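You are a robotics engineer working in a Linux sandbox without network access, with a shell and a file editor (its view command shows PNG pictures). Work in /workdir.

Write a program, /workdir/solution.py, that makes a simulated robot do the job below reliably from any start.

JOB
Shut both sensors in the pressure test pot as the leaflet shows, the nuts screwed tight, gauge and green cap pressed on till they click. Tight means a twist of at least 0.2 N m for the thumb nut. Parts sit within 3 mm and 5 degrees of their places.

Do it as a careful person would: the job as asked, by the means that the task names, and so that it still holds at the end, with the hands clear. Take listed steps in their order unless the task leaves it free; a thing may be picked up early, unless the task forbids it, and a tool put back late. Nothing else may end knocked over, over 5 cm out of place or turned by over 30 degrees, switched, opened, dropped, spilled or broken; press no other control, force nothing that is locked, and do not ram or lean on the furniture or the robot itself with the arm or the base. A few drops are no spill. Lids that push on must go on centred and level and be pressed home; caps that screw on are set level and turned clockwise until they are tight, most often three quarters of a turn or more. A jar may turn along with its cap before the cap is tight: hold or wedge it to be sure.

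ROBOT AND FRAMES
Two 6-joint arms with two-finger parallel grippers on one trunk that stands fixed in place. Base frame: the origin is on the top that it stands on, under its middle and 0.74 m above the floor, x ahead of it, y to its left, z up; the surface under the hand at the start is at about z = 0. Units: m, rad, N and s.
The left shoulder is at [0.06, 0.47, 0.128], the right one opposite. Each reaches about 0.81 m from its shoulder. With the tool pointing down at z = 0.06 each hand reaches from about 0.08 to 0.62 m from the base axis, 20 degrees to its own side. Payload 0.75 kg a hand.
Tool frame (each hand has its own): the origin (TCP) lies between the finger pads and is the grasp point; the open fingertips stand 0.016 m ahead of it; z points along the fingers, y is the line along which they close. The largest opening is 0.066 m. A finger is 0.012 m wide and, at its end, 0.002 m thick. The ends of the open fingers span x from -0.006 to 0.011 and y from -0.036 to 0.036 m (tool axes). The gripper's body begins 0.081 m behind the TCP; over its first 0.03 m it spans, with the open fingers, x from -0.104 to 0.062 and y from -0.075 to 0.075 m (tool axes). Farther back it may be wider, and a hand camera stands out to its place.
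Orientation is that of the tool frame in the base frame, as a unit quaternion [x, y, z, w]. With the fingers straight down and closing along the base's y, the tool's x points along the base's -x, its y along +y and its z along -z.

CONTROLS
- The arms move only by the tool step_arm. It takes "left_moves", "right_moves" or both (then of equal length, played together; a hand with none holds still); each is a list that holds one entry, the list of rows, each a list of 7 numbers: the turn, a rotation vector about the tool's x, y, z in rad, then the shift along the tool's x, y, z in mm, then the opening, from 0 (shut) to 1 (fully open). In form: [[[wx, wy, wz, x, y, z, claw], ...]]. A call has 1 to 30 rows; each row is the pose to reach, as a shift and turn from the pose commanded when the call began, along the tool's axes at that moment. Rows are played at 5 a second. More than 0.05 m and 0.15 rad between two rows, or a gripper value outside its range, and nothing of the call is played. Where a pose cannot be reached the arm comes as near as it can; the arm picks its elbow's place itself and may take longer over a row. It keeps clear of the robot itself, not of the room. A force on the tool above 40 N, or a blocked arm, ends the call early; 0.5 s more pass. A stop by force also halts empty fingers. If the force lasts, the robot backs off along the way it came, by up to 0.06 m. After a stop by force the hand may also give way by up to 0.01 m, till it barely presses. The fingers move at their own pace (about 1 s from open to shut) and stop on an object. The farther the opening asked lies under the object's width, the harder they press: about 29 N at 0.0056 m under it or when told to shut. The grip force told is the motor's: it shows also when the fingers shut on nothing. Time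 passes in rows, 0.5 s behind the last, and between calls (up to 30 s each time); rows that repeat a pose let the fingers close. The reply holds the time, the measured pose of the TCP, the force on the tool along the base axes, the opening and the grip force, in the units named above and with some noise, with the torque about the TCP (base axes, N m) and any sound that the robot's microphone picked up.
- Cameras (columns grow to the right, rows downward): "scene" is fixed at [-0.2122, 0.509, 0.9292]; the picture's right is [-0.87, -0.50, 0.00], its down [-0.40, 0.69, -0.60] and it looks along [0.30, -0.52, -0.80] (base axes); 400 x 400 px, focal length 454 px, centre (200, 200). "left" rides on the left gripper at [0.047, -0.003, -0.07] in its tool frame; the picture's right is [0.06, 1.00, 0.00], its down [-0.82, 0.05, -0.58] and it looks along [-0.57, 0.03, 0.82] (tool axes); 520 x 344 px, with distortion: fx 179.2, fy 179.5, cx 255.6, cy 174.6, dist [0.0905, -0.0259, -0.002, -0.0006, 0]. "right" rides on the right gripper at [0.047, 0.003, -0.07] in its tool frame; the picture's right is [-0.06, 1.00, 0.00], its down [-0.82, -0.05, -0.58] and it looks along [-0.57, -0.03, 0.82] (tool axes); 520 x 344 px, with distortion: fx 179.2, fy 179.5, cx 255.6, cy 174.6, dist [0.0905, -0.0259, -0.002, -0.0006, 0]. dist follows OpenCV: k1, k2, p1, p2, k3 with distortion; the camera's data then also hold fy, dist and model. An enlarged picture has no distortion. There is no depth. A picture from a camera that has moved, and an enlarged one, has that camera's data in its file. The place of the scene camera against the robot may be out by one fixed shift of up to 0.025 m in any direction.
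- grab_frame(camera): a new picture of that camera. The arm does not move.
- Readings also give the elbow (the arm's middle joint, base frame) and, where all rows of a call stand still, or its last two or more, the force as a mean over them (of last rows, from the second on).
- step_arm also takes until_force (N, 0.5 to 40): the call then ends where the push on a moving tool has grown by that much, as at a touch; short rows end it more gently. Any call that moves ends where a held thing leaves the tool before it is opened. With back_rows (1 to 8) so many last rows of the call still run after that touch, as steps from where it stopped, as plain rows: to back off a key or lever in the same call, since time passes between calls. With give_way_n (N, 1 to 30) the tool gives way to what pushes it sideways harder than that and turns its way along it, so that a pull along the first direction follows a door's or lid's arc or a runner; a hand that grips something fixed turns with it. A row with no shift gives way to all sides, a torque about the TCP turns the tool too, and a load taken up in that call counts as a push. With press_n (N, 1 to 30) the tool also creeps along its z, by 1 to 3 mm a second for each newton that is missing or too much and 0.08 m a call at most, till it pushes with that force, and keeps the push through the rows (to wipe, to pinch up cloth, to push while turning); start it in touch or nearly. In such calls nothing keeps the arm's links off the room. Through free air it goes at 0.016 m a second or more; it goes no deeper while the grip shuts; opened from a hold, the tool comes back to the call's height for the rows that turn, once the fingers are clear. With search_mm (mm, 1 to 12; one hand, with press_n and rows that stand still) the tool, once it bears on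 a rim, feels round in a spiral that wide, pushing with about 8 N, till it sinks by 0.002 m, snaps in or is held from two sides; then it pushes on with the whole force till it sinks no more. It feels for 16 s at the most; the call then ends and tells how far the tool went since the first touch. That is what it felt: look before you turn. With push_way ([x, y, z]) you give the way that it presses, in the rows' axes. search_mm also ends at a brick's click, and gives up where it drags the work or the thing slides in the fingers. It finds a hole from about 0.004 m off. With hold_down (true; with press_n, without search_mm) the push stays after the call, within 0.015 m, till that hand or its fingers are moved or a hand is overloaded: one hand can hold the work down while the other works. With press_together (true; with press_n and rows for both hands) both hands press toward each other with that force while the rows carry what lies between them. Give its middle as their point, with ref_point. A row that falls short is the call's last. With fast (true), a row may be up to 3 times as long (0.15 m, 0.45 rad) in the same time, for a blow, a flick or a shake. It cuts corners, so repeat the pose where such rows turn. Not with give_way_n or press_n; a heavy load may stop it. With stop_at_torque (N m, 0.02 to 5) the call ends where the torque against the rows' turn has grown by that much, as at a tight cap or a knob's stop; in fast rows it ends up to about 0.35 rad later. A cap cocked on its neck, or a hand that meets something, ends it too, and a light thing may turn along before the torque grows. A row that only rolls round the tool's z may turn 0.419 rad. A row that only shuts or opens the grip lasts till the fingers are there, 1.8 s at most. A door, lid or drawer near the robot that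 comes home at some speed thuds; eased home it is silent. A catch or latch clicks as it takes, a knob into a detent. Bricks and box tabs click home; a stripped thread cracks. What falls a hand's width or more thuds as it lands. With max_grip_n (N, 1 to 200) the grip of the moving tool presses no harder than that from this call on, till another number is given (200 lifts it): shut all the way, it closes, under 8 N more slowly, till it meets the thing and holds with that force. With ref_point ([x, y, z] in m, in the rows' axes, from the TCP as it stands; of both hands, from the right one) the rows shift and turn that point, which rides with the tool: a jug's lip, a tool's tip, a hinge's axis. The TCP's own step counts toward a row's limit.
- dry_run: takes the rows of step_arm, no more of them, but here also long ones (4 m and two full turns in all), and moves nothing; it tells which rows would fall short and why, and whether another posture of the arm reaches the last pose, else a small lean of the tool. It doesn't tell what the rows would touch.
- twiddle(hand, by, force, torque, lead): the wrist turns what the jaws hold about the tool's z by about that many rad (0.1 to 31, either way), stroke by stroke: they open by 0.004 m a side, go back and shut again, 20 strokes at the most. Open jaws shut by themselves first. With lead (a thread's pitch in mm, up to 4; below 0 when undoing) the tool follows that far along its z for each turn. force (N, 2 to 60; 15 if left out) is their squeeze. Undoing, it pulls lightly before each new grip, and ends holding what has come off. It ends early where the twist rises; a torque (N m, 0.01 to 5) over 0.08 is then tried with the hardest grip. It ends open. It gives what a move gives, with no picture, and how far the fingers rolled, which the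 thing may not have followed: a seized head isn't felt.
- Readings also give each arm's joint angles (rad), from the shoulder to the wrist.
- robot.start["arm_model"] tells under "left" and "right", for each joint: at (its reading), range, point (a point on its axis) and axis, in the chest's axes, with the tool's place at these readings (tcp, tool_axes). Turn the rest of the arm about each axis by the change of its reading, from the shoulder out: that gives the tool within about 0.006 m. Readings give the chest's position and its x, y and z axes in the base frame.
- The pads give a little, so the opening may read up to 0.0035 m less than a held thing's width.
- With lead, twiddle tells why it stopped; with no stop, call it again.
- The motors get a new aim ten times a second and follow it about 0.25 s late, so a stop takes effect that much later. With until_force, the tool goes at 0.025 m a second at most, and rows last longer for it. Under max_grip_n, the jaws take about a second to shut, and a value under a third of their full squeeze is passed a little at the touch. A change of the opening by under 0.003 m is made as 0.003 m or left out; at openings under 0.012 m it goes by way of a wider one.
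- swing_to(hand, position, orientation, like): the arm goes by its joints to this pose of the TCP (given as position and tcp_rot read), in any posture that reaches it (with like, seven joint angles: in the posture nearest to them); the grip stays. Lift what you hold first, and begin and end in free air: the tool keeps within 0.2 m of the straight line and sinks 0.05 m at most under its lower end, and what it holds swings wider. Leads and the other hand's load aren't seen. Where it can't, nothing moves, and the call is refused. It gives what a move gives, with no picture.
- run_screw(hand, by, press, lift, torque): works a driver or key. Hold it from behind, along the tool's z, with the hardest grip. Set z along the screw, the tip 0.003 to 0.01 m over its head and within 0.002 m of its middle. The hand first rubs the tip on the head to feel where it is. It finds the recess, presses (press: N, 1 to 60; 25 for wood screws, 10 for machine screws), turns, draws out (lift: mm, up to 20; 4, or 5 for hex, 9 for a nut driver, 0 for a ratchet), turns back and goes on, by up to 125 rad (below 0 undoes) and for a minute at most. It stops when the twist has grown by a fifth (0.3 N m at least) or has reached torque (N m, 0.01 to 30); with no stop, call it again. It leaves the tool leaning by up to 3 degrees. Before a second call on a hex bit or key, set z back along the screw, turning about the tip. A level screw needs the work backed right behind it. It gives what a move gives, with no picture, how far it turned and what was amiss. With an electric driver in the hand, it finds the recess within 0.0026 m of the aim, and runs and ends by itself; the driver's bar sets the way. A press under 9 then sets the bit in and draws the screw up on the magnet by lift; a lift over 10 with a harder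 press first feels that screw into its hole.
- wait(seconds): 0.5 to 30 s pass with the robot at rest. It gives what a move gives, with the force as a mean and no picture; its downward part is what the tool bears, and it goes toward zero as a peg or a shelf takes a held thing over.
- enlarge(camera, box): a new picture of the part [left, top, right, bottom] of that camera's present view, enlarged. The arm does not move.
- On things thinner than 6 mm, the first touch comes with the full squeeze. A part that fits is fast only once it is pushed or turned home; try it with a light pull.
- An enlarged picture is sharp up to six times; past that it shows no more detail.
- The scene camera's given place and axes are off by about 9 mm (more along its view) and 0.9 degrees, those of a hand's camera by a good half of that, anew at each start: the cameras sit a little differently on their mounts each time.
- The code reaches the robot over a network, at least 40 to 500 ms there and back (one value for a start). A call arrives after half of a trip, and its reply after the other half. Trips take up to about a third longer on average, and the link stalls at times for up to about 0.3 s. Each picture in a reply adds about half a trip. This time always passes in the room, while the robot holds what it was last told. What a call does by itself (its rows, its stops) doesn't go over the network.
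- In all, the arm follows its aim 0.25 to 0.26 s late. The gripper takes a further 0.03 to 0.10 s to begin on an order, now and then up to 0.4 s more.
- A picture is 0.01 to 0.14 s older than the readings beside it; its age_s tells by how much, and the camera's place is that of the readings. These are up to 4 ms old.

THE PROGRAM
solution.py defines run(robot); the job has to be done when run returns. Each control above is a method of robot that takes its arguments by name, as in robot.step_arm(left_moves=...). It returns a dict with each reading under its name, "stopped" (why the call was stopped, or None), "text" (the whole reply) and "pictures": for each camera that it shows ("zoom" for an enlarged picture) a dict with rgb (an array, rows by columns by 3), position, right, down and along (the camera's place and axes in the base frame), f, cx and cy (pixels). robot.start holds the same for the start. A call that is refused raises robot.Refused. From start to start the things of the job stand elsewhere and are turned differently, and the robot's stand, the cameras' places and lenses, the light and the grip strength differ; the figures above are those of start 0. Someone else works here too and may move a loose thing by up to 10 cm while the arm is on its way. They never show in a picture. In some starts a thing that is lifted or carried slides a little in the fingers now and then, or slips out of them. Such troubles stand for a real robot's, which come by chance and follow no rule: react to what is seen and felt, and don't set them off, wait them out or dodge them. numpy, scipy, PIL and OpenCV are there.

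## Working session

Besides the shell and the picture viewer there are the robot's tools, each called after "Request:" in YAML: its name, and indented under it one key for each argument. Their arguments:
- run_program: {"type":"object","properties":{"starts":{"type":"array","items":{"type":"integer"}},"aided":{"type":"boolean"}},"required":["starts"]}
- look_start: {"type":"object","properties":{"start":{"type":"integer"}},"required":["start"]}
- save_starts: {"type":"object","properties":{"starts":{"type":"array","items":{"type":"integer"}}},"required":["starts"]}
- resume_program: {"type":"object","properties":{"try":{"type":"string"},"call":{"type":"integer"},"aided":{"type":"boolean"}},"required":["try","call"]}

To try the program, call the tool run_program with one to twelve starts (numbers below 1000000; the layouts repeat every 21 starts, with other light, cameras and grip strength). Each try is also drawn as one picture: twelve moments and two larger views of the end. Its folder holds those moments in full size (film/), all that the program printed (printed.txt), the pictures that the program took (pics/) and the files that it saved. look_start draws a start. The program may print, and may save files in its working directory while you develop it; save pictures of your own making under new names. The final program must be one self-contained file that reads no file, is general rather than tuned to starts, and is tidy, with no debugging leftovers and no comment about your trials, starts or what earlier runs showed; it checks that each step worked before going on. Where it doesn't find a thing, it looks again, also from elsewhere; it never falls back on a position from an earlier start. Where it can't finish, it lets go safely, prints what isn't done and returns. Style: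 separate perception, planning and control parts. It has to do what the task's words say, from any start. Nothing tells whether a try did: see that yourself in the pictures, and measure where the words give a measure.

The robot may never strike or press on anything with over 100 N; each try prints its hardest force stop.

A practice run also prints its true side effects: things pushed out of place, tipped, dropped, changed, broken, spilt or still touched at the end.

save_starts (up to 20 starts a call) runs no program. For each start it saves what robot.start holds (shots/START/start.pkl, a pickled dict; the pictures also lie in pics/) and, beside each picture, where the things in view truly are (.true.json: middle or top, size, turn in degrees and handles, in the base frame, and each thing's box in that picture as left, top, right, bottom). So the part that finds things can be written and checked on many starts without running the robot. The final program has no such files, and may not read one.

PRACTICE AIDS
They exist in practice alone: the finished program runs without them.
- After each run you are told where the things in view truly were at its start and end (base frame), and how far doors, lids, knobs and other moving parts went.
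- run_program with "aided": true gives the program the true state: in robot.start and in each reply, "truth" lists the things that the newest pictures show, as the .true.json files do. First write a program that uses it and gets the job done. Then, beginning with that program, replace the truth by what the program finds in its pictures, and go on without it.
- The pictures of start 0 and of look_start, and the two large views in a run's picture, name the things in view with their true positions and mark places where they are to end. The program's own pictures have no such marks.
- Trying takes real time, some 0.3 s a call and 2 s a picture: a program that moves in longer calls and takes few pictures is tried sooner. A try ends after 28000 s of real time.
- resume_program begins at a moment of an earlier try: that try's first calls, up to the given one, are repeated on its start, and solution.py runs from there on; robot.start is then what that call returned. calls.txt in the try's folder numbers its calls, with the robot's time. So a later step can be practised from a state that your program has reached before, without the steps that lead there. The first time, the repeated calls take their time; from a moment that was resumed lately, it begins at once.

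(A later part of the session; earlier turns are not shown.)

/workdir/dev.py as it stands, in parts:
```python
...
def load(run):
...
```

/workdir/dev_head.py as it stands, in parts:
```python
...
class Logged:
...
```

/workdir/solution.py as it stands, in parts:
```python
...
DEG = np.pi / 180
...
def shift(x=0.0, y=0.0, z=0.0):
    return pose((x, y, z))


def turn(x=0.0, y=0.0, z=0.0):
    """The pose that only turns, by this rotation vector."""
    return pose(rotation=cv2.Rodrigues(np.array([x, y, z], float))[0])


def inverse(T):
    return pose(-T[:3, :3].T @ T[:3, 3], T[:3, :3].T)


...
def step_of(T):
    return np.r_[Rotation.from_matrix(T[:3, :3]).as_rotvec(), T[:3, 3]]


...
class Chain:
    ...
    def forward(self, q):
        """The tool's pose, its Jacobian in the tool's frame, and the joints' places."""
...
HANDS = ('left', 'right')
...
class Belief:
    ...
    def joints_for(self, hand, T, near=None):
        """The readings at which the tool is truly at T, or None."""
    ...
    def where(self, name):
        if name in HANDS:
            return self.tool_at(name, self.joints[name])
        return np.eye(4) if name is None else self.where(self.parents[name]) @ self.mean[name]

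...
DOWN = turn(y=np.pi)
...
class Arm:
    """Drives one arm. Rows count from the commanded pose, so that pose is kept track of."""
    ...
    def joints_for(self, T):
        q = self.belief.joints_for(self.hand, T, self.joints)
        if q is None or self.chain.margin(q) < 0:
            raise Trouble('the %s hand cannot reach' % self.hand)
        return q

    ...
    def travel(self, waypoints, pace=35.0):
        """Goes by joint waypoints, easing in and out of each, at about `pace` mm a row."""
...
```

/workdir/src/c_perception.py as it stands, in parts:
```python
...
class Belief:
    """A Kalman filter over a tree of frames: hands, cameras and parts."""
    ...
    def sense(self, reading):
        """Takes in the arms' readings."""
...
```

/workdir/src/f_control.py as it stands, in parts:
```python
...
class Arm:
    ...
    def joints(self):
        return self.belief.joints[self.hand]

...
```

Request:
run_program:
  starts: [8]
  aided: true

```text
start 8: the program ran to its end; ended at 107 s after 86 calls; force stops 0; side effects: none; picture: runs/015_start8/film.png
truly, at the start (base frame, m): test pot base middle [0.173, 0.003, 0.065], turned 104.0 degrees; lower seal middle [0.266, -0.205, 0.012], turned 79.0 degrees; sensor cradle middle [0.246, -0.338, 0.01], turned 102.0 degrees; finished sensor middle [0.295, 0.179, 0.038], turned 75.0 degrees; finished sensor middle [0.262, 0.188, 0.038], turned 75.0 degrees; clear barrel middle [0.11, -0.324, 0.045], turned 128.0 degrees; upper seal middle [0.075, -0.161, 0.004], turned 91.0 degrees; pot lid middle [0.004, 0.19, 0.018], turned 93.0 degrees; thumb nut middle [0.188, 0.235, 0.008], turned 127.0 degrees; thumb nut middle [-0.08, 0.313, 0.008], turned 113.0 degrees; pressure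 gauge middle [0.298, 0.257, 0.027], turned 75.0 degrees; inlet cap middle [0.27, 0.325, 0.007], turned 96.0 degrees; sensor holder middle [0.286, 0.212, 0.008], turned 75.0 degrees; seal rest middle [0.266, -0.205, 0.005], turned 79.0 degrees
truly, at the end (base frame, m): test pot base middle [0.173, 0.003, 0.065], turned 104.0 degrees; lower seal middle [0.266, -0.205, 0.012], turned 79.0 degrees; sensor cradle middle [0.246, -0.338, 0.01], turned 102.0 degrees; finished sensor middle [0.295, 0.179, 0.038], turned 75.0 degrees; finished sensor middle [0.262, 0.188, 0.038], turned 75.0 degrees; clear barrel middle [0.11, -0.324, 0.045], turned 128.0 degrees; upper seal middle [0.075, -0.161, 0.004], turned 91.0 degrees; pot lid middle [0.004, 0.19, 0.018], turned 93.0 degrees; thumb nut middle [0.188, 0.235, 0.008], turned 127.0 degrees; thumb nut middle [0.152, 0.303, 0.008], turned 70.0 degrees; thumb nut middle [-0.08, 0.313, 0.008], turned 113.0 degrees; pressure gauge middle [0.298, 0.257, 0.027], turned 75.0 degrees; inlet cap middle [0.27, 0.325, 0.007], turned 96.0 degrees; seal rest middle [0.266, -0.205, 0.005], turned 79.0 degrees; sensor holder middle [0.286, 0.212, 0.008], turned 75.0 degrees
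two calls +0.3
 cmd [0.  0.3 0.6 0.9 1.2 1.5 1.8 2.1 2.4 2.7 3.  3.3 3.6 3.9]
 res [ 0.   -0.33  1.49  3.39  2.79  3.77  3.37  2.62  2.86  2.96  4.13  3.46  4.04  5.13]
 res [0.   2.08 2.23 3.8  3.13 3.3  2.97 2.84 3.7  5.58 5.91 5.28 4.71 5.28]
one call +0.3
 cmd [0.  0.3 0.6 0.9 1.2 1.5 1.8 2.1 2.4 2.7 3.  3.3 3.6 3.9]
 res [ 0.   -0.4  -0.87 -0.66  0.17 -0.9   1.18  2.23  2.33  2.23  2.33  2.33  2.07  2.63]
 res [0.   1.13 1.61 0.32 1.13 2.51 2.3  3.13 3.13 2.84 2.93 3.3  3.93 5.17]
roll +1.3
 cmd [ 0.   1.3  2.6  3.9  5.2  6.5  7.8  9.1 10.4 11.7 13.  14.3 15.6 16.9]
 res [  0.     3.39  -1.21   0.94  -1.22  -8.74  -7.85  -3.84  -6.74  -7.07 -10.11 -11.53 -11.37 -14.78]
 res [ 0.    4.05  3.15  9.59  2.18 11.58 12.92  8.37 14.14 14.28 18.77 12.82 18.31 15.73]
random
 cmd [ 0.   -0.92 -2.76 -4.69 -3.44 -1.79 -1.36 -0.44 -0.27  1.47  2.74  0.75  2.18  0.31]
 res [ 0.    0.09 -2.06 -4.78 -4.27 -1.77 -1.46 -0.73 -1.01  1.82  1.96  0.25  2.24  0.25]
 res [ 0.   -1.09 -2.32 -3.72 -3.32 -2.09 -1.73 -0.88 -0.11  0.19  2.08 -0.2   1.27 -0.25]
ramp
 cmd [0.  0.3 0.6 0.9 1.2 1.5 1.8 2.1 2.4 2.7 3.  3.3 3.6 3.9]
 res [0.   1.   1.   1.4  1.53 1.53 1.54 2.44 3.61 3.7  3.7  3.7  4.63 4.63]
 res [0.   0.21 0.21 1.13 1.21 1.42 2.27 2.25 3.36 3.36 3.36 3.57 4.93 4.93]
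```

```bash
cd /workdir && cat > t8.py <<'EOF'
from lab import *
log=pickle.load(open('runs/015_start8/log.pkl','rb'))
st=pickle.load(open('shots/8/start.pkl','rb')); B=Belief(st)
rows=[]
for n,k,kw,r in log[2:]:
    B.sense(r); rows.append(np.r_[B.joints['left'],B.joints['right']]*1e3)
rows=np.array(rows); np.set_printoptions(precision=1)
print(rows[1:28:2]-rows[1]); print(rows[28:42]-rows[28]); print(rows[42:56]-rows[42])
print([ (r['t'],r['left_contact_force']) for n,k,kw,r in log[30:36]])
EOF
python3 t8.py
```

```text
[[  0.    0.    0.    0.    0.    0.    0.    0.    0.    0.    0.    0. ]
 [  2.6  -0.9   0.3  -1.    0.1   0.8  10.1  -0.4  -0.5   0.3   0.    9.3]
 [ -6.6  -1.1   0.   -0.8  -0.8  -7.6   9.6  -0.4  -0.5   1.6   0.    9.9]
 [-16.1  -1.6   0.5  -0.8  -1.1 -16.1  17.   -1.4   0.1   2.    0.2  19. ]
 [-13.1  -2.3  -0.5  -0.8  -0.5 -13.1  14.1  -1.3  -1.6   1.6   2.7  15.3]
 [-17.9  -2.   -0.6  -1.   -0.7 -16.7  14.5  -1.1  -2.7   2.    2.9  15.5]
 [-15.9  -2.5  -0.4  -1.   -0.3 -14.7  12.5  -1.8  -1.9   2.4   3.5  14.1]
 [-12.7  -2.   -0.1  -0.4  -0.7 -13.   12.9  -1.5  -2.4   1.4   3.3  14.3]
 [-13.1  -2.2  -0.8  -1.2  -0.5 -11.7  16.5  -1.9  -2.1   2.    3.7  17.5]
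 [-13.6  -3.    0.3  -1.2  -1.8 -13.3  25.8  -1.8  -2.2   2.2   2.8  26.5]
 [-19.   -4.    0.6  -1.6  -2.  -18.4  27.7  -2.6  -2.9   2.    3.5  29.2]
 [-16.1  -4.1   1.3  -1.2  -1.8 -14.7  24.2  -2.2  -3.2   2.3   3.1  26.1]
 [-18.8  -4.6   1.8  -1.4  -1.5 -18.3  21.8  -2.6  -2.4   1.8   2.4  23.9]
 [-24.   -4.    2.   -1.6  -1.9 -23.4  24.2  -3.1  -2.3   2.3   2.9  26.1]]
[[  0.    0.    0.    0.    0.    0.    0.    0.    0.    0.    0.    0. ]
 [  2.    0.1  -0.4  -0.    1.2   2.    6.1   0.   -0.7  -0.4  -0.8   5.3]
 [  4.   -0.1  -0.1   0.4   0.2   4.6   8.3  -0.1  -0.9  -0.2  -0.7   7.4]
 [  2.7   0.   -0.5   0.6   2.1   2.2   1.8   0.1  -0.1  -0.2  -0.8   1.9]
 [ -0.5  -0.1  -0.4  -0.4   2.3  -0.1   6.1  -0.3   0.1  -0.4  -0.4   5.3]
 [  4.5  -0.3  -1.   -0.    3.2   5.5  12.8   0.4  -1.7  -0.2   1.6  10.9]
 [ -5.7  -0.8  -1.3  -0.2   2.9  -4.6  11.5   0.1  -2.1   0.    1.9  10.5]
 [-11.6  -0.4  -0.4   0.4   2.6  -9.9  16.1  -0.1  -2.5  -0.4   2.1  15.3]
 [-12.   -1.   -1.4   0.5  -2.2 -11.4  16.1  -0.5  -2.3  -0.4   1.7  15.3]
 [-11.5  -1.   -1.4   0.5  -2.2  -9.9  14.9   0.1  -2.1  -0.6   1.9  14.3]
 [-12.   -1.   -1.4   0.5  -2.2 -11.4  15.1  -0.1  -1.6  -0.4   0.1  14.3]
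 [-12.   -0.9  -1.8   0.4  -0.3 -11.4  16.5  -0.4  -2.   -0.    0.3  15.5]
 [ -9.9  -0.4  -2.2  -0.4   0.5  -8.7  20.1  -0.2  -1.9  -0.4   0.2  19.3]
 [-13.6  -1.   -1.8   0.4   1.1 -11.9  25.5  -0.   -2.3   0.4   0.   25.1]]
[[  0.    0.    0.    0.    0.    0.    0.    0.    0.    0.    0.    0. ]
 [ -0.1   0.3  -0.5   0.1   0.1   3.3   2.9  -0.    0.2  -3.4   0.4   7. ]
 [ -0.3  -0.2  -0.9   0.2  -0.2  -1.5   2.2   0.2  -0.1  -3.6   1.5   5.4]
 [ -0.5  -0.1  -1.3   0.   -0.3   0.5   2.6  -0.6   0.5  -3.5   0.2  12.2]
 [ -0.2  -0.   -1.6   0.2  -0.3  -1.5   2.7  -0.5   0.   -3.6   1.4   4.9]
 [ -3.9  -0.7  -0.9   0.3   0.3 -12.7   2.6  -0.8   0.2  -3.5   1.2  14.2]
 [ -5.2  -0.5  -0.7   0.5   0.1 -13.1   2.6  -0.8   0.2   0.    1.1  15.5]
 [ -5.2  -0.7  -0.5   0.5   0.3  -9.1   2.3  -0.8   0.2  -3.3   1.2  10.7]
 [ -1.9  -0.6  -0.3   0.3   0.2  -8.7  -4.2  -0.9   0.2   1.8   1.1   9.9]
 [  3.5  -0.   -0.1   0.7  -0.3  -3.5  -2.4  -1.    0.6  -2.4   1.3  11.9]
 [  0.1  -0.3  -0.6   0.7  -0.1 -10.1  -4.2  -1.1   0.4   0.2   1.4  14.5]
 [ -0.8  -0.1  -0.4   1.3  -0.2 -12.3   2.7  -0.6   0.   -3.2   1.3  15.5]
 [ -1.   -0.1  -0.4   1.1  -0.2 -12.4  -0.6  -0.9   0.2  -1.9   1.6  17.7]
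 [ -0.9  -0.1  -0.3   1.1  -0.6 -15.7  -0.6  -1.1  -0.6  -3.7   1.8  15.1]]
[(31.6, [0.9, -0.6, -0.7]), (33.2, [0.7, -1.2, -1.4]), (34.8, [0.8, -0.9, -0.4]), (36.3, [1.1, -0.9, -1.4]), (37.9, [2.3, -1.6, 0.1]), (39.5, [-0.3, -0.7, -0.7])]
```

```bash
cd /workdir && cat > e11.py <<'EOF'
def run(robot):
    robot=Logged(robot); B=Belief(robot.start); rng=np.random.default_rng(0)
    A={h:Arm(robot,B,h) for h in HANDS}
    def dn(x,y,z,yaw=0): return shift(x,y,z)@turn(z=yaw*DEG)@DOWN
    A['left'].travel([B.joints_for('left',dn(480,470,180))]); A['right'].travel([B.joints_for('right',dn(260,-470,220))])
    def mv(rows):
        r=robot.step_arm(left_moves=[[list(map(float,x))+[1.0] for x in rows]],right_moves=[[list(map(float,x))+[1.0] for x in rows]]); B.sense(r)
        return r
    Zs=np.array([0,0,0,0,0,1.]); z=0
    for d in [0]*3+[.3]*12+[0]*3+[-.3]*12:
        z+=d; r=mv([d*Zs]*8)
        print('%.1f'%z,np.array(r['left_mean force']),B.where('left')[:3,3],np.array(r['right_mean force']),B.where('right')[:3,3])
    res=[]
    for k in range(14):
        for y in (-10,0.3*k):
            T=dn(260,-470+y,220)
            r=robot.swing_to(hand='right',position=(T[:3,3]/1000).tolist(),orientation=Rotation.from_matrix(T[:3,:3]).as_quat().tolist()); B.sense(r)
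        res.append(np.r_[B.where('right')[:3,3]-T[:3,3],step_of(inverse(T)@B.where('right'))[:3]*1e3,r['t']])
    print(np.array(res)); print(r['text'][:300])
    pickle.dump(robot.log,open('log.pkl','wb'))
EOF
cat src/*.py dev_head.py e11.py > solution.py; python3 -c "import solution"
```

```text
(no output)
```

Request:
run_program:
  starts: [8]
  aided: true

```text
start 8: the program ran to its end; ended at 94 s after 60 calls; force stops 0; side effects: none; picture: runs/016_start8/film.png
truly, at the start (base frame, m): test pot base middle [0.173, 0.003, 0.065], turned 104.0 degrees; lower seal middle [0.266, -0.205, 0.012], turned 79.0 degrees; sensor cradle middle [0.246, -0.338, 0.01], turned 102.0 degrees; finished sensor middle [0.295, 0.179, 0.038], turned 75.0 degrees; finished sensor middle [0.262, 0.188, 0.038], turned 75.0 degrees; clear barrel middle [0.11, -0.324, 0.045], turned 128.0 degrees; upper seal middle [0.075, -0.161, 0.004], turned 91.0 degrees; pot lid middle [0.004, 0.19, 0.018], turned 93.0 degrees; thumb nut middle [0.188, 0.235, 0.008], turned 127.0 degrees; thumb nut middle [-0.08, 0.313, 0.008], turned 113.0 degrees; pressure gauge middle [0.298, 0.257, 0.027], turned 75.0 degrees; inlet cap middle [0.27, 0.325, 0.007], turned 96.0 degrees; sensor holder middle [0.286, 0.212, 0.008], turned 75.0 degrees; seal rest middle [0.266, -0.205, 0.005], turned 79.0 degrees
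truly, at the end (base frame, m): test pot base middle [0.173, 0.003, 0.065], turned 104.0 degrees; lower seal middle [0.266, -0.205, 0.012], turned 79.0 degrees; sensor cradle middle [0.246, -0.338, 0.01], turned 102.0 degrees; finished sensor middle [0.295, 0.179, 0.038], turned 75.0 degrees; finished sensor middle [0.262, 0.188, 0.038], turned 75.0 degrees; clear barrel middle [0.11, -0.324, 0.045], turned 128.0 degrees; upper seal middle [0.075, -0.161, 0.004], turned 91.0 degrees; pot lid middle [0.004, 0.19, 0.018], turned 93.0 degrees; thumb nut middle [0.188, 0.235, 0.008], turned 127.0 degrees; thumb nut middle [0.152, 0.303, 0.008], turned 70.0 degrees; thumb nut middle [-0.08, 0.313, 0.008], turned 113.0 degrees; pressure gauge middle [0.298, 0.257, 0.027], turned 75.0 degrees; inlet cap middle [0.27, 0.325, 0.007], turned 96.0 degrees; seal rest middle [0.266, -0.205, 0.005], turned 79.0 degrees; sensor holder middle [0.286, 0.212, 0.008], turned 75.0 degrees
  218.33]
3.3 [1.22 0.31 1.33] [480.48 470.4  175.52] [2.17 0.11 2.24] [ 259.55 -470.15  217.98]
3.6 [3.37 0.33 2.62] [480.8  470.21 175.22] [ 1.7  -0.08  1.87] [ 259.45 -470.15  217.71]
3.6 [2.68 0.27 2.13] [480.63 470.12 174.93] [1.62 0.06 1.45] [ 259.29 -470.15  217.61]
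3.6 [ 2.15 -0.11  2.03] [480.39 470.12 174.81] [1.64 0.07 1.06] [ 259.21 -470.15  217.52]
3.6 [1.58 0.16 1.39] [480.32 470.01 174.61] [1.27 0.15 0.97] [ 259.2  -470.15  217.43]
3.3 [-1.25 -0.03  0.18] [480.43 470.01 174.5 ] [ 1.18 -0.08  0.87] [ 259.11 -470.15  217.34]
3.0 [-1.48 -0.22  0.06] [480.51 470.12 174.5 ] [ 0.55 -0.58  0.03] [ 259.11 -470.07  217.34]
2.7 [-3.38  0.01 -1.43] [480.62 470.12 174.7 ] [ 0.32 -0.88 -0.03] [ 259.2  -470.07  217.43]
2.4 [-2.96 -0.13 -1.4 ] [480.83 470.12 174.82] [-0.56 -0.97 -1.97] [ 259.22 -469.97  217.63]
2.1 [ 1.21 -0.27  0.29] [480.75 470.12 174.82] [-0.34 -0.78 -1.65] [ 259.31 -469.89  217.81]
1.8 [-2.61  0.01 -1.84] [480.62 470.12 174.9 ] [-0.24 -0.57 -1.24] [ 259.43 -469.89  218.03]
1.5 [-1.96  0.33 -1.53] [480.71 470.01 175.09] [ 1.11 -0.21  0.18] [ 259.34 -469.89  218.02]
1.2 [-1.56  0.18 -1.32] [480.7  470.01 175.3 ] [-1.56  0.5  -2.65] [ 259.52 -470.06  218.38]
0.9 [-1.37  0.23 -1.11] [480.72 470.01 175.23] [-1.57  0.18 -2.48] [ 259.7  -470.06  218.74]
0.6 [-3.74  0.07 -2.54] [480.22 469.92 175.62] [-0.07 -1.02 -0.17] [ 259.71 -469.67  218.83]
0.3 [-3.29 -0.16 -2.33] [480.29 470.1  176.01] [-0.98 -0.85 -2.59] [ 259.88 -469.38  219.01]
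-0.0 [-1.69 -0.29 -1.29] [480.42 470.2  176.21] [-1.01 -1.1  -2.61] [ 260.02 -468.99  219.34]
[[-0.35 -0.67 -0.87  0.42 -1.22 -0.35 72.6 ]
 [-0.18 -1.44 -0.95  0.81 -1.27 -0.99 74.3 ]
 [-0.45 -0.98 -0.98  0.31 -0.29  0.1  76.  ]
 [-0.43 -0.89 -1.17  0.21  0.5  -0.51 77.6 ]
 [-0.52 -1.19 -0.99  0.21  0.21 -0.51 79.2 ]
 [-0.62 -1.17 -1.46  0.41  1.99 -0.36 80.9 ]
 [-0.5  -0.93 -1.57 -0.3   2.88 -0.38 82.6 ]
 [-0.67 -1.3  -1.49  0.    2.93  0.38 84.2 ]
 [-0.76 -0.89 -1.58  0.21  3.27  0.53 85.9 ]
 [-0.58 -1.1  -1.4   0.    2.58  0.38 87.7 ]
 [-0.59 -1.19 -1.5   0.22  3.37 -0.52 89.3 ]
 [-0.51 -0.62 -1.5  -0.19  3.23  0.22 91.  ]
 [-0.6  -0.92 -1.5  -0.19  3.36  0.22 92.7 ]
 [-0.51 -1.48 -1.41  0.42  3.01  0.69 94.4 ]]
t: 94.4
left_position: [0.4807, 0.4709, 0.1768]
left_tcp_rot: [-0.002, 1.0, -0.002, -0.005]
left_contact_force: [-0.1, -0.8, -0.8]
left_ft_torque: [0.04, -0.03, 0.01]
left_gripper_width: 0.066
left_grasp_force: 0.1
left_joint angles: [-0.003, 0.223, 0.0, 1.45, 0.003, 1.48, -0.002]
left_elbow: [0.184
```

```bash
cd /workdir && head -45 runs/016_start8/printed.txt
```

```text
0.0 [-3.24 -0.08 -2.21] [479.8  470.21 176.1 ] [-0.19 -0.08 -1.82] [ 259.96 -471.6   218.6 ]
0.0 [-2.43 -0.34 -1.77] [479.89 470.32 176.38] [-0.18  0.12 -1.39] [ 260.06 -471.6   218.78]
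0.0 [-2.11 -0.22 -1.58] [480.03 470.32 176.51] [ 0.22 -0.14 -1.02] [ 260.2  -471.52  218.83]
0.3 [ 0.41 -0.18  0.33] [480.01 470.32 176.49] [ 2.44 -0.74  0.68] [ 259.97 -471.39  218.83]
0.6 [-2.37 -0.17 -0.76] [480.12 470.32 176.6 ] [ 1.93 -0.6   0.7 ] [ 259.89 -471.3   218.74]
0.9 [-2.1   0.08 -0.79] [480.29 470.51 176.79] [ 0.99 -0.65  1.85] [ 259.89 -471.2   218.5 ]
1.2 [-1.77 -0.14 -0.68] [480.38 470.51 176.89] [ 1.26 -0.8   0.47] [ 259.63 -470.43  218.49]
1.5 [-1.76 -0.13 -0.5 ] [480.51 470.51 177.  ] [ 1.27 -0.73  0.05] [ 259.63 -470.34  218.49]
1.8 [-1.64 -0.12 -0.1 ] [480.6  470.51 177.  ] [ 1.05 -0.9   0.05] [ 259.63 -470.24  218.49]
2.1 [0.07 0.21 1.35] [480.72 470.6  176.82] [ 1.12 -0.59  1.81] [ 259.54 -470.15  218.31]
2.4 [ 2.62 -0.04  2.35] [480.8  470.51 176.5 ] [ 0.62 -0.48  1.59] [ 259.51 -470.14  218.18]
2.7 [2.24 0.26 2.06] [480.63 470.51 175.94] [-0.33  0.31 -0.27] [ 259.63 -470.15  218.23]
3.0 [2.01 0.1  1.63] [480.48 470.41 175.71] [0.11 0.04 0.21] [ 259.64 -470.15  218.33]
3.3 [1.22 0.31 1.33] [480.48 470.4  175.52] [2.17 0.11 2.24] [ 259.55 -470.15  217.98]
3.6 [3.37 0.33 2.62] [480.8  470.21 175.22] [ 1.7  -0.08  1.87] [ 259.45 -470.15  217.71]
3.6 [2.68 0.27 2.13] [480.63 470.12 174.93] [1.62 0.06 1.45] [ 259.29 -470.15  217.61]
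3.6 [ 2.15 -0.11  2.03] [480.39 470.12 174.81] [1.64 0.07 1.06] [ 259.21 -470.15  217.52]
3.6 [1.58 0.16 1.39] [480.32 470.01 174.61] [1.27 0.15 0.97] [ 259.2  -470.15  217.43]
3.3 [-1.25 -0.03  0.18] [480.43 470.01 174.5 ] [ 1.18 -0.08  0.87] [ 259.11 -470.15  217.34]
3.0 [-1.48 -0.22  0.06] [480.51 470.12 174.5 ] [ 0.55 -0.58  0.03] [ 259.11 -470.07  217.34]
2.7 [-3.38  0.01 -1.43] [480.62 470.12 174.7 ] [ 0.32 -0.88 -0.03] [ 259.2  -470.07  217.43]
2.4 [-2.96 -0.13 -1.4 ] [480.83 470.12 174.82] [-0.56 -0.97 -1.97] [ 259.22 -469.97  217.63]
2.1 [ 1.21 -0.27  0.29] [480.75 470.12 174.82] [-0.34 -0.78 -1.65] [ 259.31 -469.89  217.81]
1.8 [-2.61  0.01 -1.84] [480.62 470.12 174.9 ] [-0.24 -0.57 -1.24] [ 259.43 -469.89  218.03]
1.5 [-1.96  0.33 -1.53] [480.71 470.01 175.09] [ 1.11 -0.21  0.18] [ 259.34 -469.89  218.02]
1.2 [-1.56  0.18 -1.32] [480.7  470.01 175.3 ] [-1.56  0.5  -2.65] [ 259.52 -470.06  218.38]
0.9 [-1.37  0.23 -1.11] [480.72 470.01 175.23] [-1.57  0.18 -2.48] [ 259.7  -470.06  218.74]
0.6 [-3.74  0.07 -2.54] [480.22 469.92 175.62] [-0.07 -1.02 -0.17] [ 259.71 -469.67  218.83]
0.3 [-3.29 -0.16 -2.33] [480.29 470.1  176.01] [-0.98 -0.85 -2.59] [ 259.88 -469.38  219.01]
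-0.0 [-1.69 -0.29 -1.29] [480.42 470.2  176.21] [-1.01 -1.1  -2.61] [ 260.02 -468.99  219.34]
[[-0.35 -0.67 -0.87  0.42 -1.22 -0.35 72.6 ]
 [-0.18 -1.44 -0.95  0.81 -1.27 -0.99 74.3 ]
 [-0.45 -0.98 -0.98  0.31 -0.29  0.1  76.  ]
 [-0.43 -0.89 -1.17  0.21  0.5  -0.51 77.6 ]
 [-0.52 -1.19 -0.99  0.21  0.21 -0.51 79.2 ]
 [-0.62 -1.17 -1.46  0.41  1.99 -0.36 80.9 ]
 [-0.5  -0.93 -1.57 -0.3   2.88 -0.38 82.6 ]
 [-0.67 -1.3  -1.49  0.    2.93  0.38 84.2 ]
 [-0.76 -0.89 -1.58  0.21  3.27  0.53 85.9 ]
 [-0.58 -1.1  -1.4   0.    2.58  0.38 87.7 ]
 [-0.59 -1.19 -1.5   0.22  3.37 -0.52 89.3 ]
 [-0.51 -0.62 -1.5  -0.19  3.23  0.22 91.  ]
 [-0.6  -0.92 -1.5  -0.19  3.36  0.22 92.7 ]
 [-0.51 -1.48 -1.41  0.42  3.01  0.69 94.4 ]]
t: 94.4
```

```bash
cd /workdir && cat > e11.py <<'EOF'
def run(robot):
    robot=Logged(robot); B=Belief(robot.start); rng=np.random.default_rng(0)
    A={h:Arm(robot,B,h) for h in HANDS}
    def dn(x,y,z,yaw=0): return shift(x,y,z)@turn(z=yaw*DEG)@DOWN
    np.set_printoptions(precision=1)
    for h,p in (('left',(540,470,150)),('right',(300,-470,200))):
        a=A[h]; q0=B.joints_for(h,dn(*p)); a.travel([q0]); rec=[]
        for k in [0,-10,-20,-30,-20,-16,-12,-8,-4,0,2,4,6,8,10,12,14,16,18,20,18,16,14,12,10,8,6,4,2,0,-4,-8,-12,-16,-20]:
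            aim=q0+k*1e-3*np.array([1,1,-1,1,1,1]); T=a.chain.forward(aim)[0]
            r=robot.swing_to(hand=h,position=(T[:3,3]/1000).tolist(),orientation=Rotation.from_matrix(T[:3,:3]).as_quat().tolist()); B.sense(r)
            F=np.r_[r[h+'_ft_torque'],r[h+'_contact_force']]
            T,J,_=a.chain.forward(a.joints); R=T[:3,:3]; Jw=np.vstack([R@J[:3],R@J[3:]/1000])
            rec.append(np.r_[k,(aim-a.joints)*1e3,Jw.T@F,r['t']])
        pickle.dump(np.array(rec),open('rec_%s.pkl'%h,'wb'))
EOF
cat src/*.py dev_head.py e11.py > solution.py; python3 -c "import solution"
```

```text
(no output)
```

Request:
run_program:
  starts: [0]
  aided: true

```text
start 0: the program ran to its end; ended at 79 s after 72 calls; force stops 0; side effects: none; picture: runs/017_start0/film.png
truly, at the start (base frame, m): test pot base middle [0.195, -0.022, 0.065], turned -90.0 degrees; lower seal middle [0.031, 0.144, 0.012], turned -80.0 degrees; sensor cradle middle [-0.01, 0.258, 0.01], turned -88.0 degrees; finished sensor middle [0.041, -0.19, 0.038], turned -68.0 degrees; finished sensor middle [0.072, -0.177, 0.038], turned -68.0 degrees; clear barrel middle [0.189, 0.306, 0.045], turned -89.0 degrees; upper seal middle [0.254, 0.171, 0.004], turned -85.0 degrees; pot lid middle [0.273, -0.213, 0.018], turned -80.0 degrees; thumb nut middle [0.216, -0.366, 0.008], turned -96.0 degrees; thumb nut middle [0.164, -0.373, 0.008], turned -81.0 degrees; thumb nut middle [0.292, -0.349, 0.008], turned -85.0 degrees; pressure gauge middle [0.085, -0.254, 0.027], turned -68.0 degrees; safety goggles middle [0.6, 0.54, 0.037], turned -76.0 degrees; sensor holder middle [0.068, -0.212, 0.008], turned -68.0 degrees; leaflet middle [0.499, -0.048, 0.133], turned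 -98.0 degrees
truly, at the end (base frame, m): test pot base middle [0.195, -0.022, 0.065], turned -90.0 degrees; lower seal middle [0.031, 0.144, 0.012], turned -80.0 degrees; sensor cradle middle [-0.01, 0.258, 0.01], turned -88.0 degrees; finished sensor middle [0.041, -0.19, 0.038], turned -68.0 degrees; finished sensor middle [0.072, -0.177, 0.038], turned -68.0 degrees; clear barrel middle [0.189, 0.306, 0.045], turned -89.0 degrees; upper seal middle [0.254, 0.171, 0.004], turned -85.0 degrees; pot lid middle [0.273, -0.213, 0.018], turned -80.0 degrees; thumb nut middle [0.216, -0.366, 0.008], turned -96.0 degrees; thumb nut middle [0.164, -0.373, 0.008], turned -81.0 degrees; thumb nut middle [0.292, -0.349, 0.008], turned -85.0 degrees; pressure gauge middle [0.085, -0.254, 0.027], turned -68.0 degrees; safety goggles middle [0.6, 0.54, 0.037], turned -76.0 degrees; box of wood screws middle [0.64, -0.55, 0.026], turned -98.0 degrees; sensor holder middle [0.068, -0.212, 0.008], turned -68.0 degrees
```

```bash
cd /workdir && python3 -c "
import pickle,numpy as np
for h in ('left','right'):
    R=pickle.load(open('runs/017_start0/rec_%s.pkl'%h,'rb'))
    for r in R: print('%3d'%r[0],' '.join('%5.1f'%x for x in r[1:7]),'|',' '.join('%5.2f'%x for x in r[7:13]))
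    print(np.diff(R[:,-1])[:8])
"
```

```text
  0   0.7 -19.2  -2.7  -1.7   0.8  -1.0 |  0.17 -0.59 -1.48  0.09 -0.82  0.02
-10  -1.7 -29.5   1.1  -4.8  -3.6  -2.0 |  0.22 -0.33 -2.30  0.13 -1.61  0.02
-20  -4.0 -38.6  -0.1  -0.6  -2.7  -5.3 |  0.30 -0.62 -3.31  0.15 -2.26  0.03
-30  -2.1 -42.1  -1.2  -2.4  -2.2  -5.0 | -0.08 -0.23 -3.19 -0.01 -2.37  0.03
-20   5.4 -30.6 -12.3  -0.0   3.5   3.1 | -0.31  1.58  1.45 -0.23  0.20 -0.05
-16   3.0 -26.4 -16.2   3.7   7.5   0.3 | -0.41  0.89  0.46 -0.17 -0.09 -0.02
-12   0.2 -22.0 -13.0   7.5   3.4  -1.2 |  0.14  0.95  0.99  0.00  0.27 -0.01
 -8   3.8 -18.6 -12.6  -1.8   3.9   3.2 | -0.45  1.92  2.92 -0.24  1.26 -0.03
 -4   2.3 -14.2 -16.3   1.4   7.8   2.6 | -0.01  1.02  1.72 -0.06  0.88 -0.01
  0   3.4 -10.1 -16.3   0.4   8.4   4.5 | -0.25  1.13  2.94 -0.10  1.70 -0.01
  2   1.2  -9.3  -7.4   1.9  -1.3   3.2 | -0.32  1.18  3.51 -0.24  2.16 -0.06
  4   2.8  -7.4  -9.3   2.3   0.3   5.1 | -0.21  0.54  2.15 -0.17  1.44 -0.02
  6   1.4  -5.7 -10.7   4.4   2.0   2.6 | -0.28  0.07  1.64 -0.21  1.29 -0.04
  8   0.4  -4.2 -12.6   4.6   1.9   0.3 |  0.26  0.81  2.98  0.04  1.92 -0.02
 10   1.6  -3.7 -12.8   6.9   2.7   2.1 | -0.29  0.56  2.47 -0.18  1.66  0.00
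 12   0.7  -3.2 -14.1   7.0   4.8   1.2 | -0.31  0.24  1.95 -0.18  1.35 -0.02
 14   2.0  -3.7 -14.9   2.0   4.2   3.1 | -0.05  1.11  3.38 -0.10  2.10 -0.00
 16   2.1  -6.2 -10.9   2.6   1.7   1.2 |  0.59  1.12  3.30  0.17  2.04 -0.01
 18   1.0  -4.5 -12.4   4.6   4.1   1.4 |  0.18  0.55  1.88 -0.02  1.20 -0.06
 20   2.1  -3.3 -13.3   6.4   5.5   2.5 | -0.07  0.16  1.83 -0.11  1.47 -0.04
 18  -0.5  -5.1 -11.2   4.7   3.9   0.3 | -0.04  0.05  1.53 -0.08  1.19 -0.03
 16  -2.5  -7.2  -9.0   2.7   2.1  -1.7 | -0.04  0.60  2.33 -0.09  1.54 -0.01
 14  -2.5  -8.9  -6.9   0.6  -0.1  -2.4 |  0.22 -0.17  0.33  0.08  0.33 -0.01
 12  -2.8 -11.8  -4.4  -1.5  -3.1  -2.5 |  0.34 -0.26  0.39  0.19  0.57  0.02
 10  -0.8 -13.8  -2.5  -3.7  -5.1  -1.1 |  0.30 -0.55 -0.52  0.16 -0.01 -0.02
  8  -1.9 -16.5  -0.3  -5.4  -6.6  -2.1 |  0.22 -0.51 -0.24  0.13  0.12  0.02
  6  -1.0 -18.6  -0.8  -2.7  -1.7  -2.0 |  0.05 -1.26 -2.23  0.10 -1.08  0.06
  4  -0.8 -20.1   0.1  -4.6  -3.6  -1.9 |  0.12 -0.92 -1.38  0.11 -0.62  0.01
  2  -1.8 -22.1  -0.9  -3.4  -2.5  -3.7 |  0.24 -0.79 -2.10  0.17 -1.19  0.03
  0  -1.5 -23.5  -0.2  -5.1  -4.0  -2.9 |  0.06 -0.55 -1.74  0.05 -1.00 -0.02
 -4  -3.5 -27.3  -1.7  -1.8  -0.2  -5.1 |  0.24 -0.72 -2.56  0.14 -1.60  0.01
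 -8  -1.7 -32.1   0.9  -6.0  -4.1  -3.9 |  0.07 -0.78 -2.61  0.09 -1.71  0.01
-12  -3.4 -35.9   5.1  -3.1  -8.1  -5.4 | -0.02 -0.20 -1.91  0.03 -1.44  0.02
-16  -0.4 -39.2   5.3  -6.3  -9.3  -2.4 | -0.24 -0.38 -2.42 -0.04 -1.70  0.04
-20  -1.8 -42.4  -0.1  -5.9  -3.3  -3.7 |  0.16 -0.34 -3.12  0.15 -2.27  0.03
[1.  1.  1.1 1.  1.1 1.  1.  1. ]
  0   0.3  -2.7   1.1   0.1  -1.8   2.2 | -0.13 -0.49 -1.01 -0.07 -0.17 -0.01
-10  -4.1 -12.4   0.7  -0.7  -3.2  -3.6 |  0.14 -0.30 -2.17  0.22 -0.86  0.09
-20   0.8 -23.5   4.5  -6.2  -6.0  -0.1 | -0.07 -0.16 -2.30  0.03 -1.09  0.02
-30  -2.5 -24.2   3.0  -6.4  -4.4  -5.0 |  0.15 -0.02 -2.52  0.16 -1.30  0.02
-20  -1.2 -13.0  -8.2   3.9   6.3  -1.9 | -0.03  0.20 -0.88 -0.12 -0.75 -0.03
-16   3.1  -9.4 -11.4   0.5   5.3   1.9 |  0.07  0.32  0.38 -0.01 -0.30  0.00
-12   3.5  -4.6 -10.8   1.9   0.2   3.4 | -0.24  0.48  2.34 -0.20  0.82 -0.01
 -8  -1.0  -0.4 -13.3   6.3   1.9  -1.4 | -0.04  0.68  2.49 -0.09  0.80 -0.03
 -4  -3.9   3.3 -15.2   8.0   4.2  -2.9 | -0.09  0.48  2.69 -0.13  1.05 -0.02
  0  -0.0   4.2 -15.8   2.1   5.6   1.3 |  0.06  0.46  2.73 -0.03  1.06  0.01
  2   1.7   5.5 -16.1   3.9   6.3   3.3 | -0.11  0.55  2.49 -0.12  0.88 -0.01
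  4  -1.0   5.0 -17.6   5.9   7.6   3.1 | -0.22  0.55  2.77 -0.29  1.19 -0.06
  6   2.6   4.9 -16.6  -2.9   5.4   7.3 |  0.13  0.45  2.52  0.06  0.96 -0.00
  8   4.4   6.4 -17.1  -1.1   6.5   9.2 | -0.04  0.38  2.53 -0.11  1.02  0.01
 10   1.0   1.1 -12.8   1.2   1.7   6.1 | -0.03  0.55  2.53 -0.07  0.92 -0.02
 12  -1.4   2.5 -13.6   2.7   2.8   4.6 | -0.21  0.33  1.73 -0.26  0.76 -0.06
 14   0.3   3.5 -14.9   2.7   3.6  -0.8 | -0.16  0.12  1.89 -0.17  0.94 -0.00
 16   0.5   5.0 -16.0   4.4   5.1  -1.3 | -0.00  0.07  1.99 -0.07  1.03 -0.01
 18   0.3   6.6 -16.4   5.9   7.1  -2.1 | -0.33  0.10  1.72 -0.33  0.82 -0.02
 20   0.5   1.1 -13.4   2.8  -0.2  -1.9 | -0.04  0.40  2.47 -0.11  0.99 -0.01
 18  -1.5  -0.8 -10.2   0.8  -2.6  -3.9 |  0.01  0.31  2.36 -0.10  0.97 -0.01
 16  -1.7  -3.0  -7.0   0.2  -4.3  -5.4 | -0.14  0.13  1.11 -0.11  0.62 -0.01
 14  -3.7  -5.7  -4.3  -1.8  -6.8  -7.4 | -0.07 -0.10  1.14  0.02  0.80  0.05
 12   1.6  -7.6  -2.1  -4.4  -3.0  -2.9 |  0.12 -0.14 -0.54  0.11  0.06  0.02
 10   0.8  -9.5  -0.8  -6.4  -4.3  -3.1 |  0.15 -0.49 -1.53  0.20 -0.31  0.05
  8  -2.0 -11.5   0.6   0.5  -3.0  -5.0 | -0.20 -0.58 -1.73 -0.11 -0.38 -0.03
  6  -3.2 -13.7   2.4  -1.5  -4.9  -6.7 |  0.23 -0.35 -1.48  0.28 -0.60  0.02
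  4  -4.3 -15.3   3.7  -3.2  -6.9  -9.1 |  0.03 -0.35 -1.65  0.10 -0.67  0.03
  2  -2.9 -17.0   4.2  -1.1  -3.5  -1.5 |  0.18 -0.24 -2.31  0.19 -1.01 -0.00
  0  -2.6 -19.5   1.4  -2.3  -3.1   1.3 |  0.12 -0.03 -2.08  0.15 -1.01  0.02
 -4  -3.3 -23.1   3.8  -2.6  -4.4  -1.7 |  0.00 -0.28 -2.60  0.09 -1.17  0.05
 -8  -0.7 -26.8   2.8  -2.4  -6.3  -1.7 |  0.33 -0.42 -2.72  0.35 -1.07  0.03
-12  -0.1 -25.6   3.1  -6.7  -6.2  -2.8 |  0.11 -0.10 -2.74  0.13 -1.50  0.02
-16  -0.6 -24.2   0.7  -2.8  -1.8  -4.6 |  0.31 -0.24 -2.88  0.33 -1.34  0.03
-20   0.4 -25.5   2.8  -6.2  -4.3  -3.6 |  0.11 -0.01 -2.40  0.16 -1.22  0.07
[1.  1.2 1.1 1.  1.  1.1 1.  1. ]
```

```bash
cd /workdir && cat > t9.py <<'EOF'
from lab import *
st=pickle.load(open('shots/0/start.pkl','rb')); B=Belief(st)
def dn(x,y,z,yaw=0): return shift(x,y,z)@turn(z=yaw*DEG)@DOWN
for h,p in (('left',(540,470,150)),('right',(300,-470,200))):
    R=pickle.load(open('runs/017_start0/rec_%s.pkl'%h,'rb')); ch=B.chains[h]; q0=B.joints_for(h,dn(*p))
    for r in R:
        aim=q0+r[0]*1e-3*np.array([1,1,-1,1,1,1]); q=aim-r[1:7]*1e-3
        Ta,Tq=ch.forward(aim)[0],ch.forward(q)[0]
        print('%3d'%r[0],'aim',Ta[:3,3],step_of(Ta@DOWN)[:3]*1e3,' got',Tq[:3,3],step_of(Tq@DOWN)[:3]*1e3, 'q',(q-q0)*1e3) if h=='right' else 0
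EOF
python3 t9.py
```

```text
  0 aim [ 300. -470.  200.] [-0. -0. -0.]  got [ 300.1  -470.09  199.7 ] [-0.13  3.32  1.93] q [-0.26  2.7  -1.15 -0.14  1.77 -2.18]
-10 aim [ 298.97 -474.38  199.42] [-10.04  -9.9    1.  ]  got [ 299.37 -473.26  196.67] [-9.25  4.96  1.5 ] q [-5.86  2.38  9.3  -9.34 -6.77 -6.38]
-20 aim [ 297.88 -478.73  198.85] [-20.27 -19.6    2.1 ]  got [ 299.35 -477.72  194.55] [-13.55   5.24   0.59] q [-20.83   3.49  15.53 -13.76 -14.05 -19.89]
-30 aim [ 296.74 -483.05  198.29] [-30.68 -29.09   3.3 ]  got [ 298.25 -481.23  193.4 ] [-23.52  -3.81   0.31] q [-27.5   -5.83  26.97 -23.59 -25.56 -25.02]
-20 aim [ 297.88 -478.73  198.85] [-20.27 -19.6    2.1 ]  got [ 298.1  -479.21  193.31] [-23.76  -4.59   2.11] q [-18.82  -7.02  28.24 -23.86 -26.25 -18.11]
-16 aim [ 298.32 -476.99  199.08] [-16.16 -15.74   1.65]  got [ 297.36 -477.81  193.42] [-16.43  -0.18   0.69] q [-19.08  -6.6   27.42 -16.54 -21.31 -17.85]
-12 aim [ 298.75 -475.25  199.3 ] [-12.07 -11.86   1.21]  got [ 296.6  -476.42  194.99] [-13.73   3.37   1.44] q [-15.47  -7.41  22.78 -13.87 -12.21 -15.41]
 -8 aim [ 299.18 -473.5   199.54] [-8.02 -7.94  0.79]  got [ 296.53 -474.49  195.5 ] [-14.15   3.8    1.09] q [ -6.99  -7.65  21.28 -14.26  -9.93  -6.56]
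 -4 aim [ 299.59 -471.75  199.77] [-3.99 -3.98  0.39]  got [ 296.71 -472.4   196.01] [-11.91   3.75   2.22] q [ -0.1   -7.27  19.24 -11.98  -8.23  -1.06]
  0 aim [ 300. -470.  200.] [-0. -0. -0.]  got [ 297.2  -470.4   196.31] [-2.04  5.92  1.6 ] q [ 0.05 -4.24 15.79 -2.06 -5.63 -1.33]
  2 aim [ 300.2  -469.12  200.12] [ 1.99  2.   -0.19]  got [ 297.37 -470.31  196.64] [-1.87  6.33  1.74] q [ 0.27 -3.49 14.07 -1.89 -4.26 -1.27]
  4 aim [ 300.4  -468.24  200.24] [ 3.96  4.02 -0.37]  got [ 297.52 -469.21  196.2 ] [-1.94  8.93  4.21] q [ 4.96 -1.05 13.61 -1.93 -3.62  0.94]
  6 aim [ 300.59 -467.36  200.35] [ 5.93  6.04 -0.55]  got [ 297.51 -467.42  196.59] [ 8.86 12.3   3.77] q [ 3.41  1.1  10.61  8.91  0.58 -1.26]
  8 aim [ 300.79 -466.48  200.47] [ 7.9   8.06 -0.73]  got [ 297.71 -467.33  196.91] [ 9.03 12.26  3.92] q [ 3.64  1.62  9.12  9.08  1.51 -1.19]
 10 aim [ 300.98 -465.6   200.59] [ 9.85 10.1  -0.9 ]  got [ 298.3  -466.11  197.07] [ 8.65 20.07  4.19] q [8.97 8.89 2.78 8.82 8.35 3.93]
 12 aim [ 301.17 -464.72  200.71] [11.8  12.14 -1.07]  got [ 298.41 -464.94  197.27] [ 9.09 20.46  5.07] q [13.4   9.5   1.63  9.35  9.24  7.44]
 14 aim [ 301.35 -463.83  200.83] [13.74 14.19 -1.23]  got [ 298.4  -464.49  197.24] [10.92 22.03 -2.16] q [13.69 10.53  0.92 11.3  10.42 14.78]
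 16 aim [ 301.54 -462.95  200.95] [15.67 16.25 -1.39]  got [ 298.53 -464.    197.39] [11.13 22.18 -2.92] q [15.5  11.04  0.01 11.56 10.95 17.33]
 18 aim [ 301.72 -462.06  201.07] [17.59 18.32 -1.55]  got [ 298.9  -463.34  197.78] [11.68 20.98 -3.48] q [17.75 11.38 -1.57 12.14 10.94 20.08]
 20 aim [ 301.9  -461.18  201.19] [19.51 20.39 -1.7 ]  got [ 298.71 -461.92  197.53] [16.46 32.81 -3.96] q [19.46 18.85 -6.61 17.22 20.22 21.86]
 18 aim [ 301.72 -462.06  201.07] [17.59 18.32 -1.55]  got [ 298.91 -461.92  197.91] [16.48 31.9  -3.96] q [19.45 18.77 -7.84 17.22 20.61 21.86]
 16 aim [ 301.54 -462.95  200.95] [15.67 16.25 -1.39]  got [ 299.27 -462.61  198.19] [15.09 30.66 -5.06] q [17.74 19.02 -9.   15.76 20.34 21.39]
 14 aim [ 301.35 -463.83  200.83] [13.74 14.19 -1.23]  got [ 299.39 -462.61  198.24] [15.08 31.02 -5.06] q [17.74 19.67 -9.72 15.76 20.77 21.38]
 12 aim [ 301.17 -464.72  200.71] [11.8  12.14 -1.07]  got [ 300.65 -464.22  198.29] [16.02 24.84 -5.94] q [10.44 19.61 -9.94 16.41 14.96 14.87]
 10 aim [ 300.98 -465.6   200.59] [ 9.85 10.1  -0.9 ]  got [ 300.61 -464.52  198.08] [16.06 24.82 -5.43] q [ 9.19 19.54 -9.17 16.41 14.26 13.09]
  8 aim [ 300.79 -466.48  200.47] [ 7.9   8.06 -0.73]  got [ 301.13 -466.11  197.87] [ 7.2  22.06 -3.71] q [ 9.96 19.54 -8.58  7.49 11.02 12.97]
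  6 aim [ 300.59 -467.36  200.35] [ 5.93  6.04 -0.55]  got [ 301.13 -466.31  197.78] [ 7.17 22.27 -4.26] q [ 9.17 19.7  -8.41  7.45 10.9  12.72]
  4 aim [ 300.4  -468.24  200.24] [ 3.96  4.02 -0.37]  got [ 300.94 -466.58  197.67] [ 6.88 22.57 -5.48] q [ 8.27 19.27 -7.68  7.16 10.9  13.07]
  2 aim [ 300.2  -469.12  200.12] [ 1.99  2.   -0.19]  got [ 301.66 -468.19  197.28] [ 3.01 18.26  1.17] q [ 4.95 18.96 -6.17  3.11  5.46  3.47]
  0 aim [ 300. -470.  200.] [-0. -0. -0.]  got [ 301.06 -468.92  195.72] [ 2.26 21.21  3.66] q [ 2.59 19.51 -1.36  2.28  3.06 -1.3 ]
 -4 aim [ 299.59 -471.75  199.77] [-3.99 -3.98  0.39]  got [ 301.19 -470.45  195.32] [-1.32 19.81  1.69] q [-0.75 19.15  0.24 -1.36  0.41 -2.29]
 -8 aim [ 299.18 -473.5   199.54] [-8.02 -7.94  0.79]  got [ 300.41 -472.88  193.92] [-5.44 22.44 -0.39] q [-7.33 18.84  5.24 -5.63 -1.67 -6.33]
-12 aim [ 298.75 -475.25  199.3 ] [-12.07 -11.86   1.21]  got [ 300.01 -473.91  194.08] [-5.09 16.75 -2.1 ] q [-11.88  13.6    8.91  -5.31  -5.83  -9.2 ]
-16 aim [ 298.32 -476.99  199.08] [-16.16 -15.74   1.65]  got [ 299.8  -476.32  193.51] [-13.     9.37  -2.51] q [-15.4    8.15  15.26 -13.22 -14.22 -11.38]
-20 aim [ 297.88 -478.73  198.85] [-20.27 -19.6    2.1 ]  got [ 299.42 -477.62  193.58] [-13.57   7.23  -2.45] q [-20.38   5.46  17.18 -13.81 -15.67 -16.35]
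```

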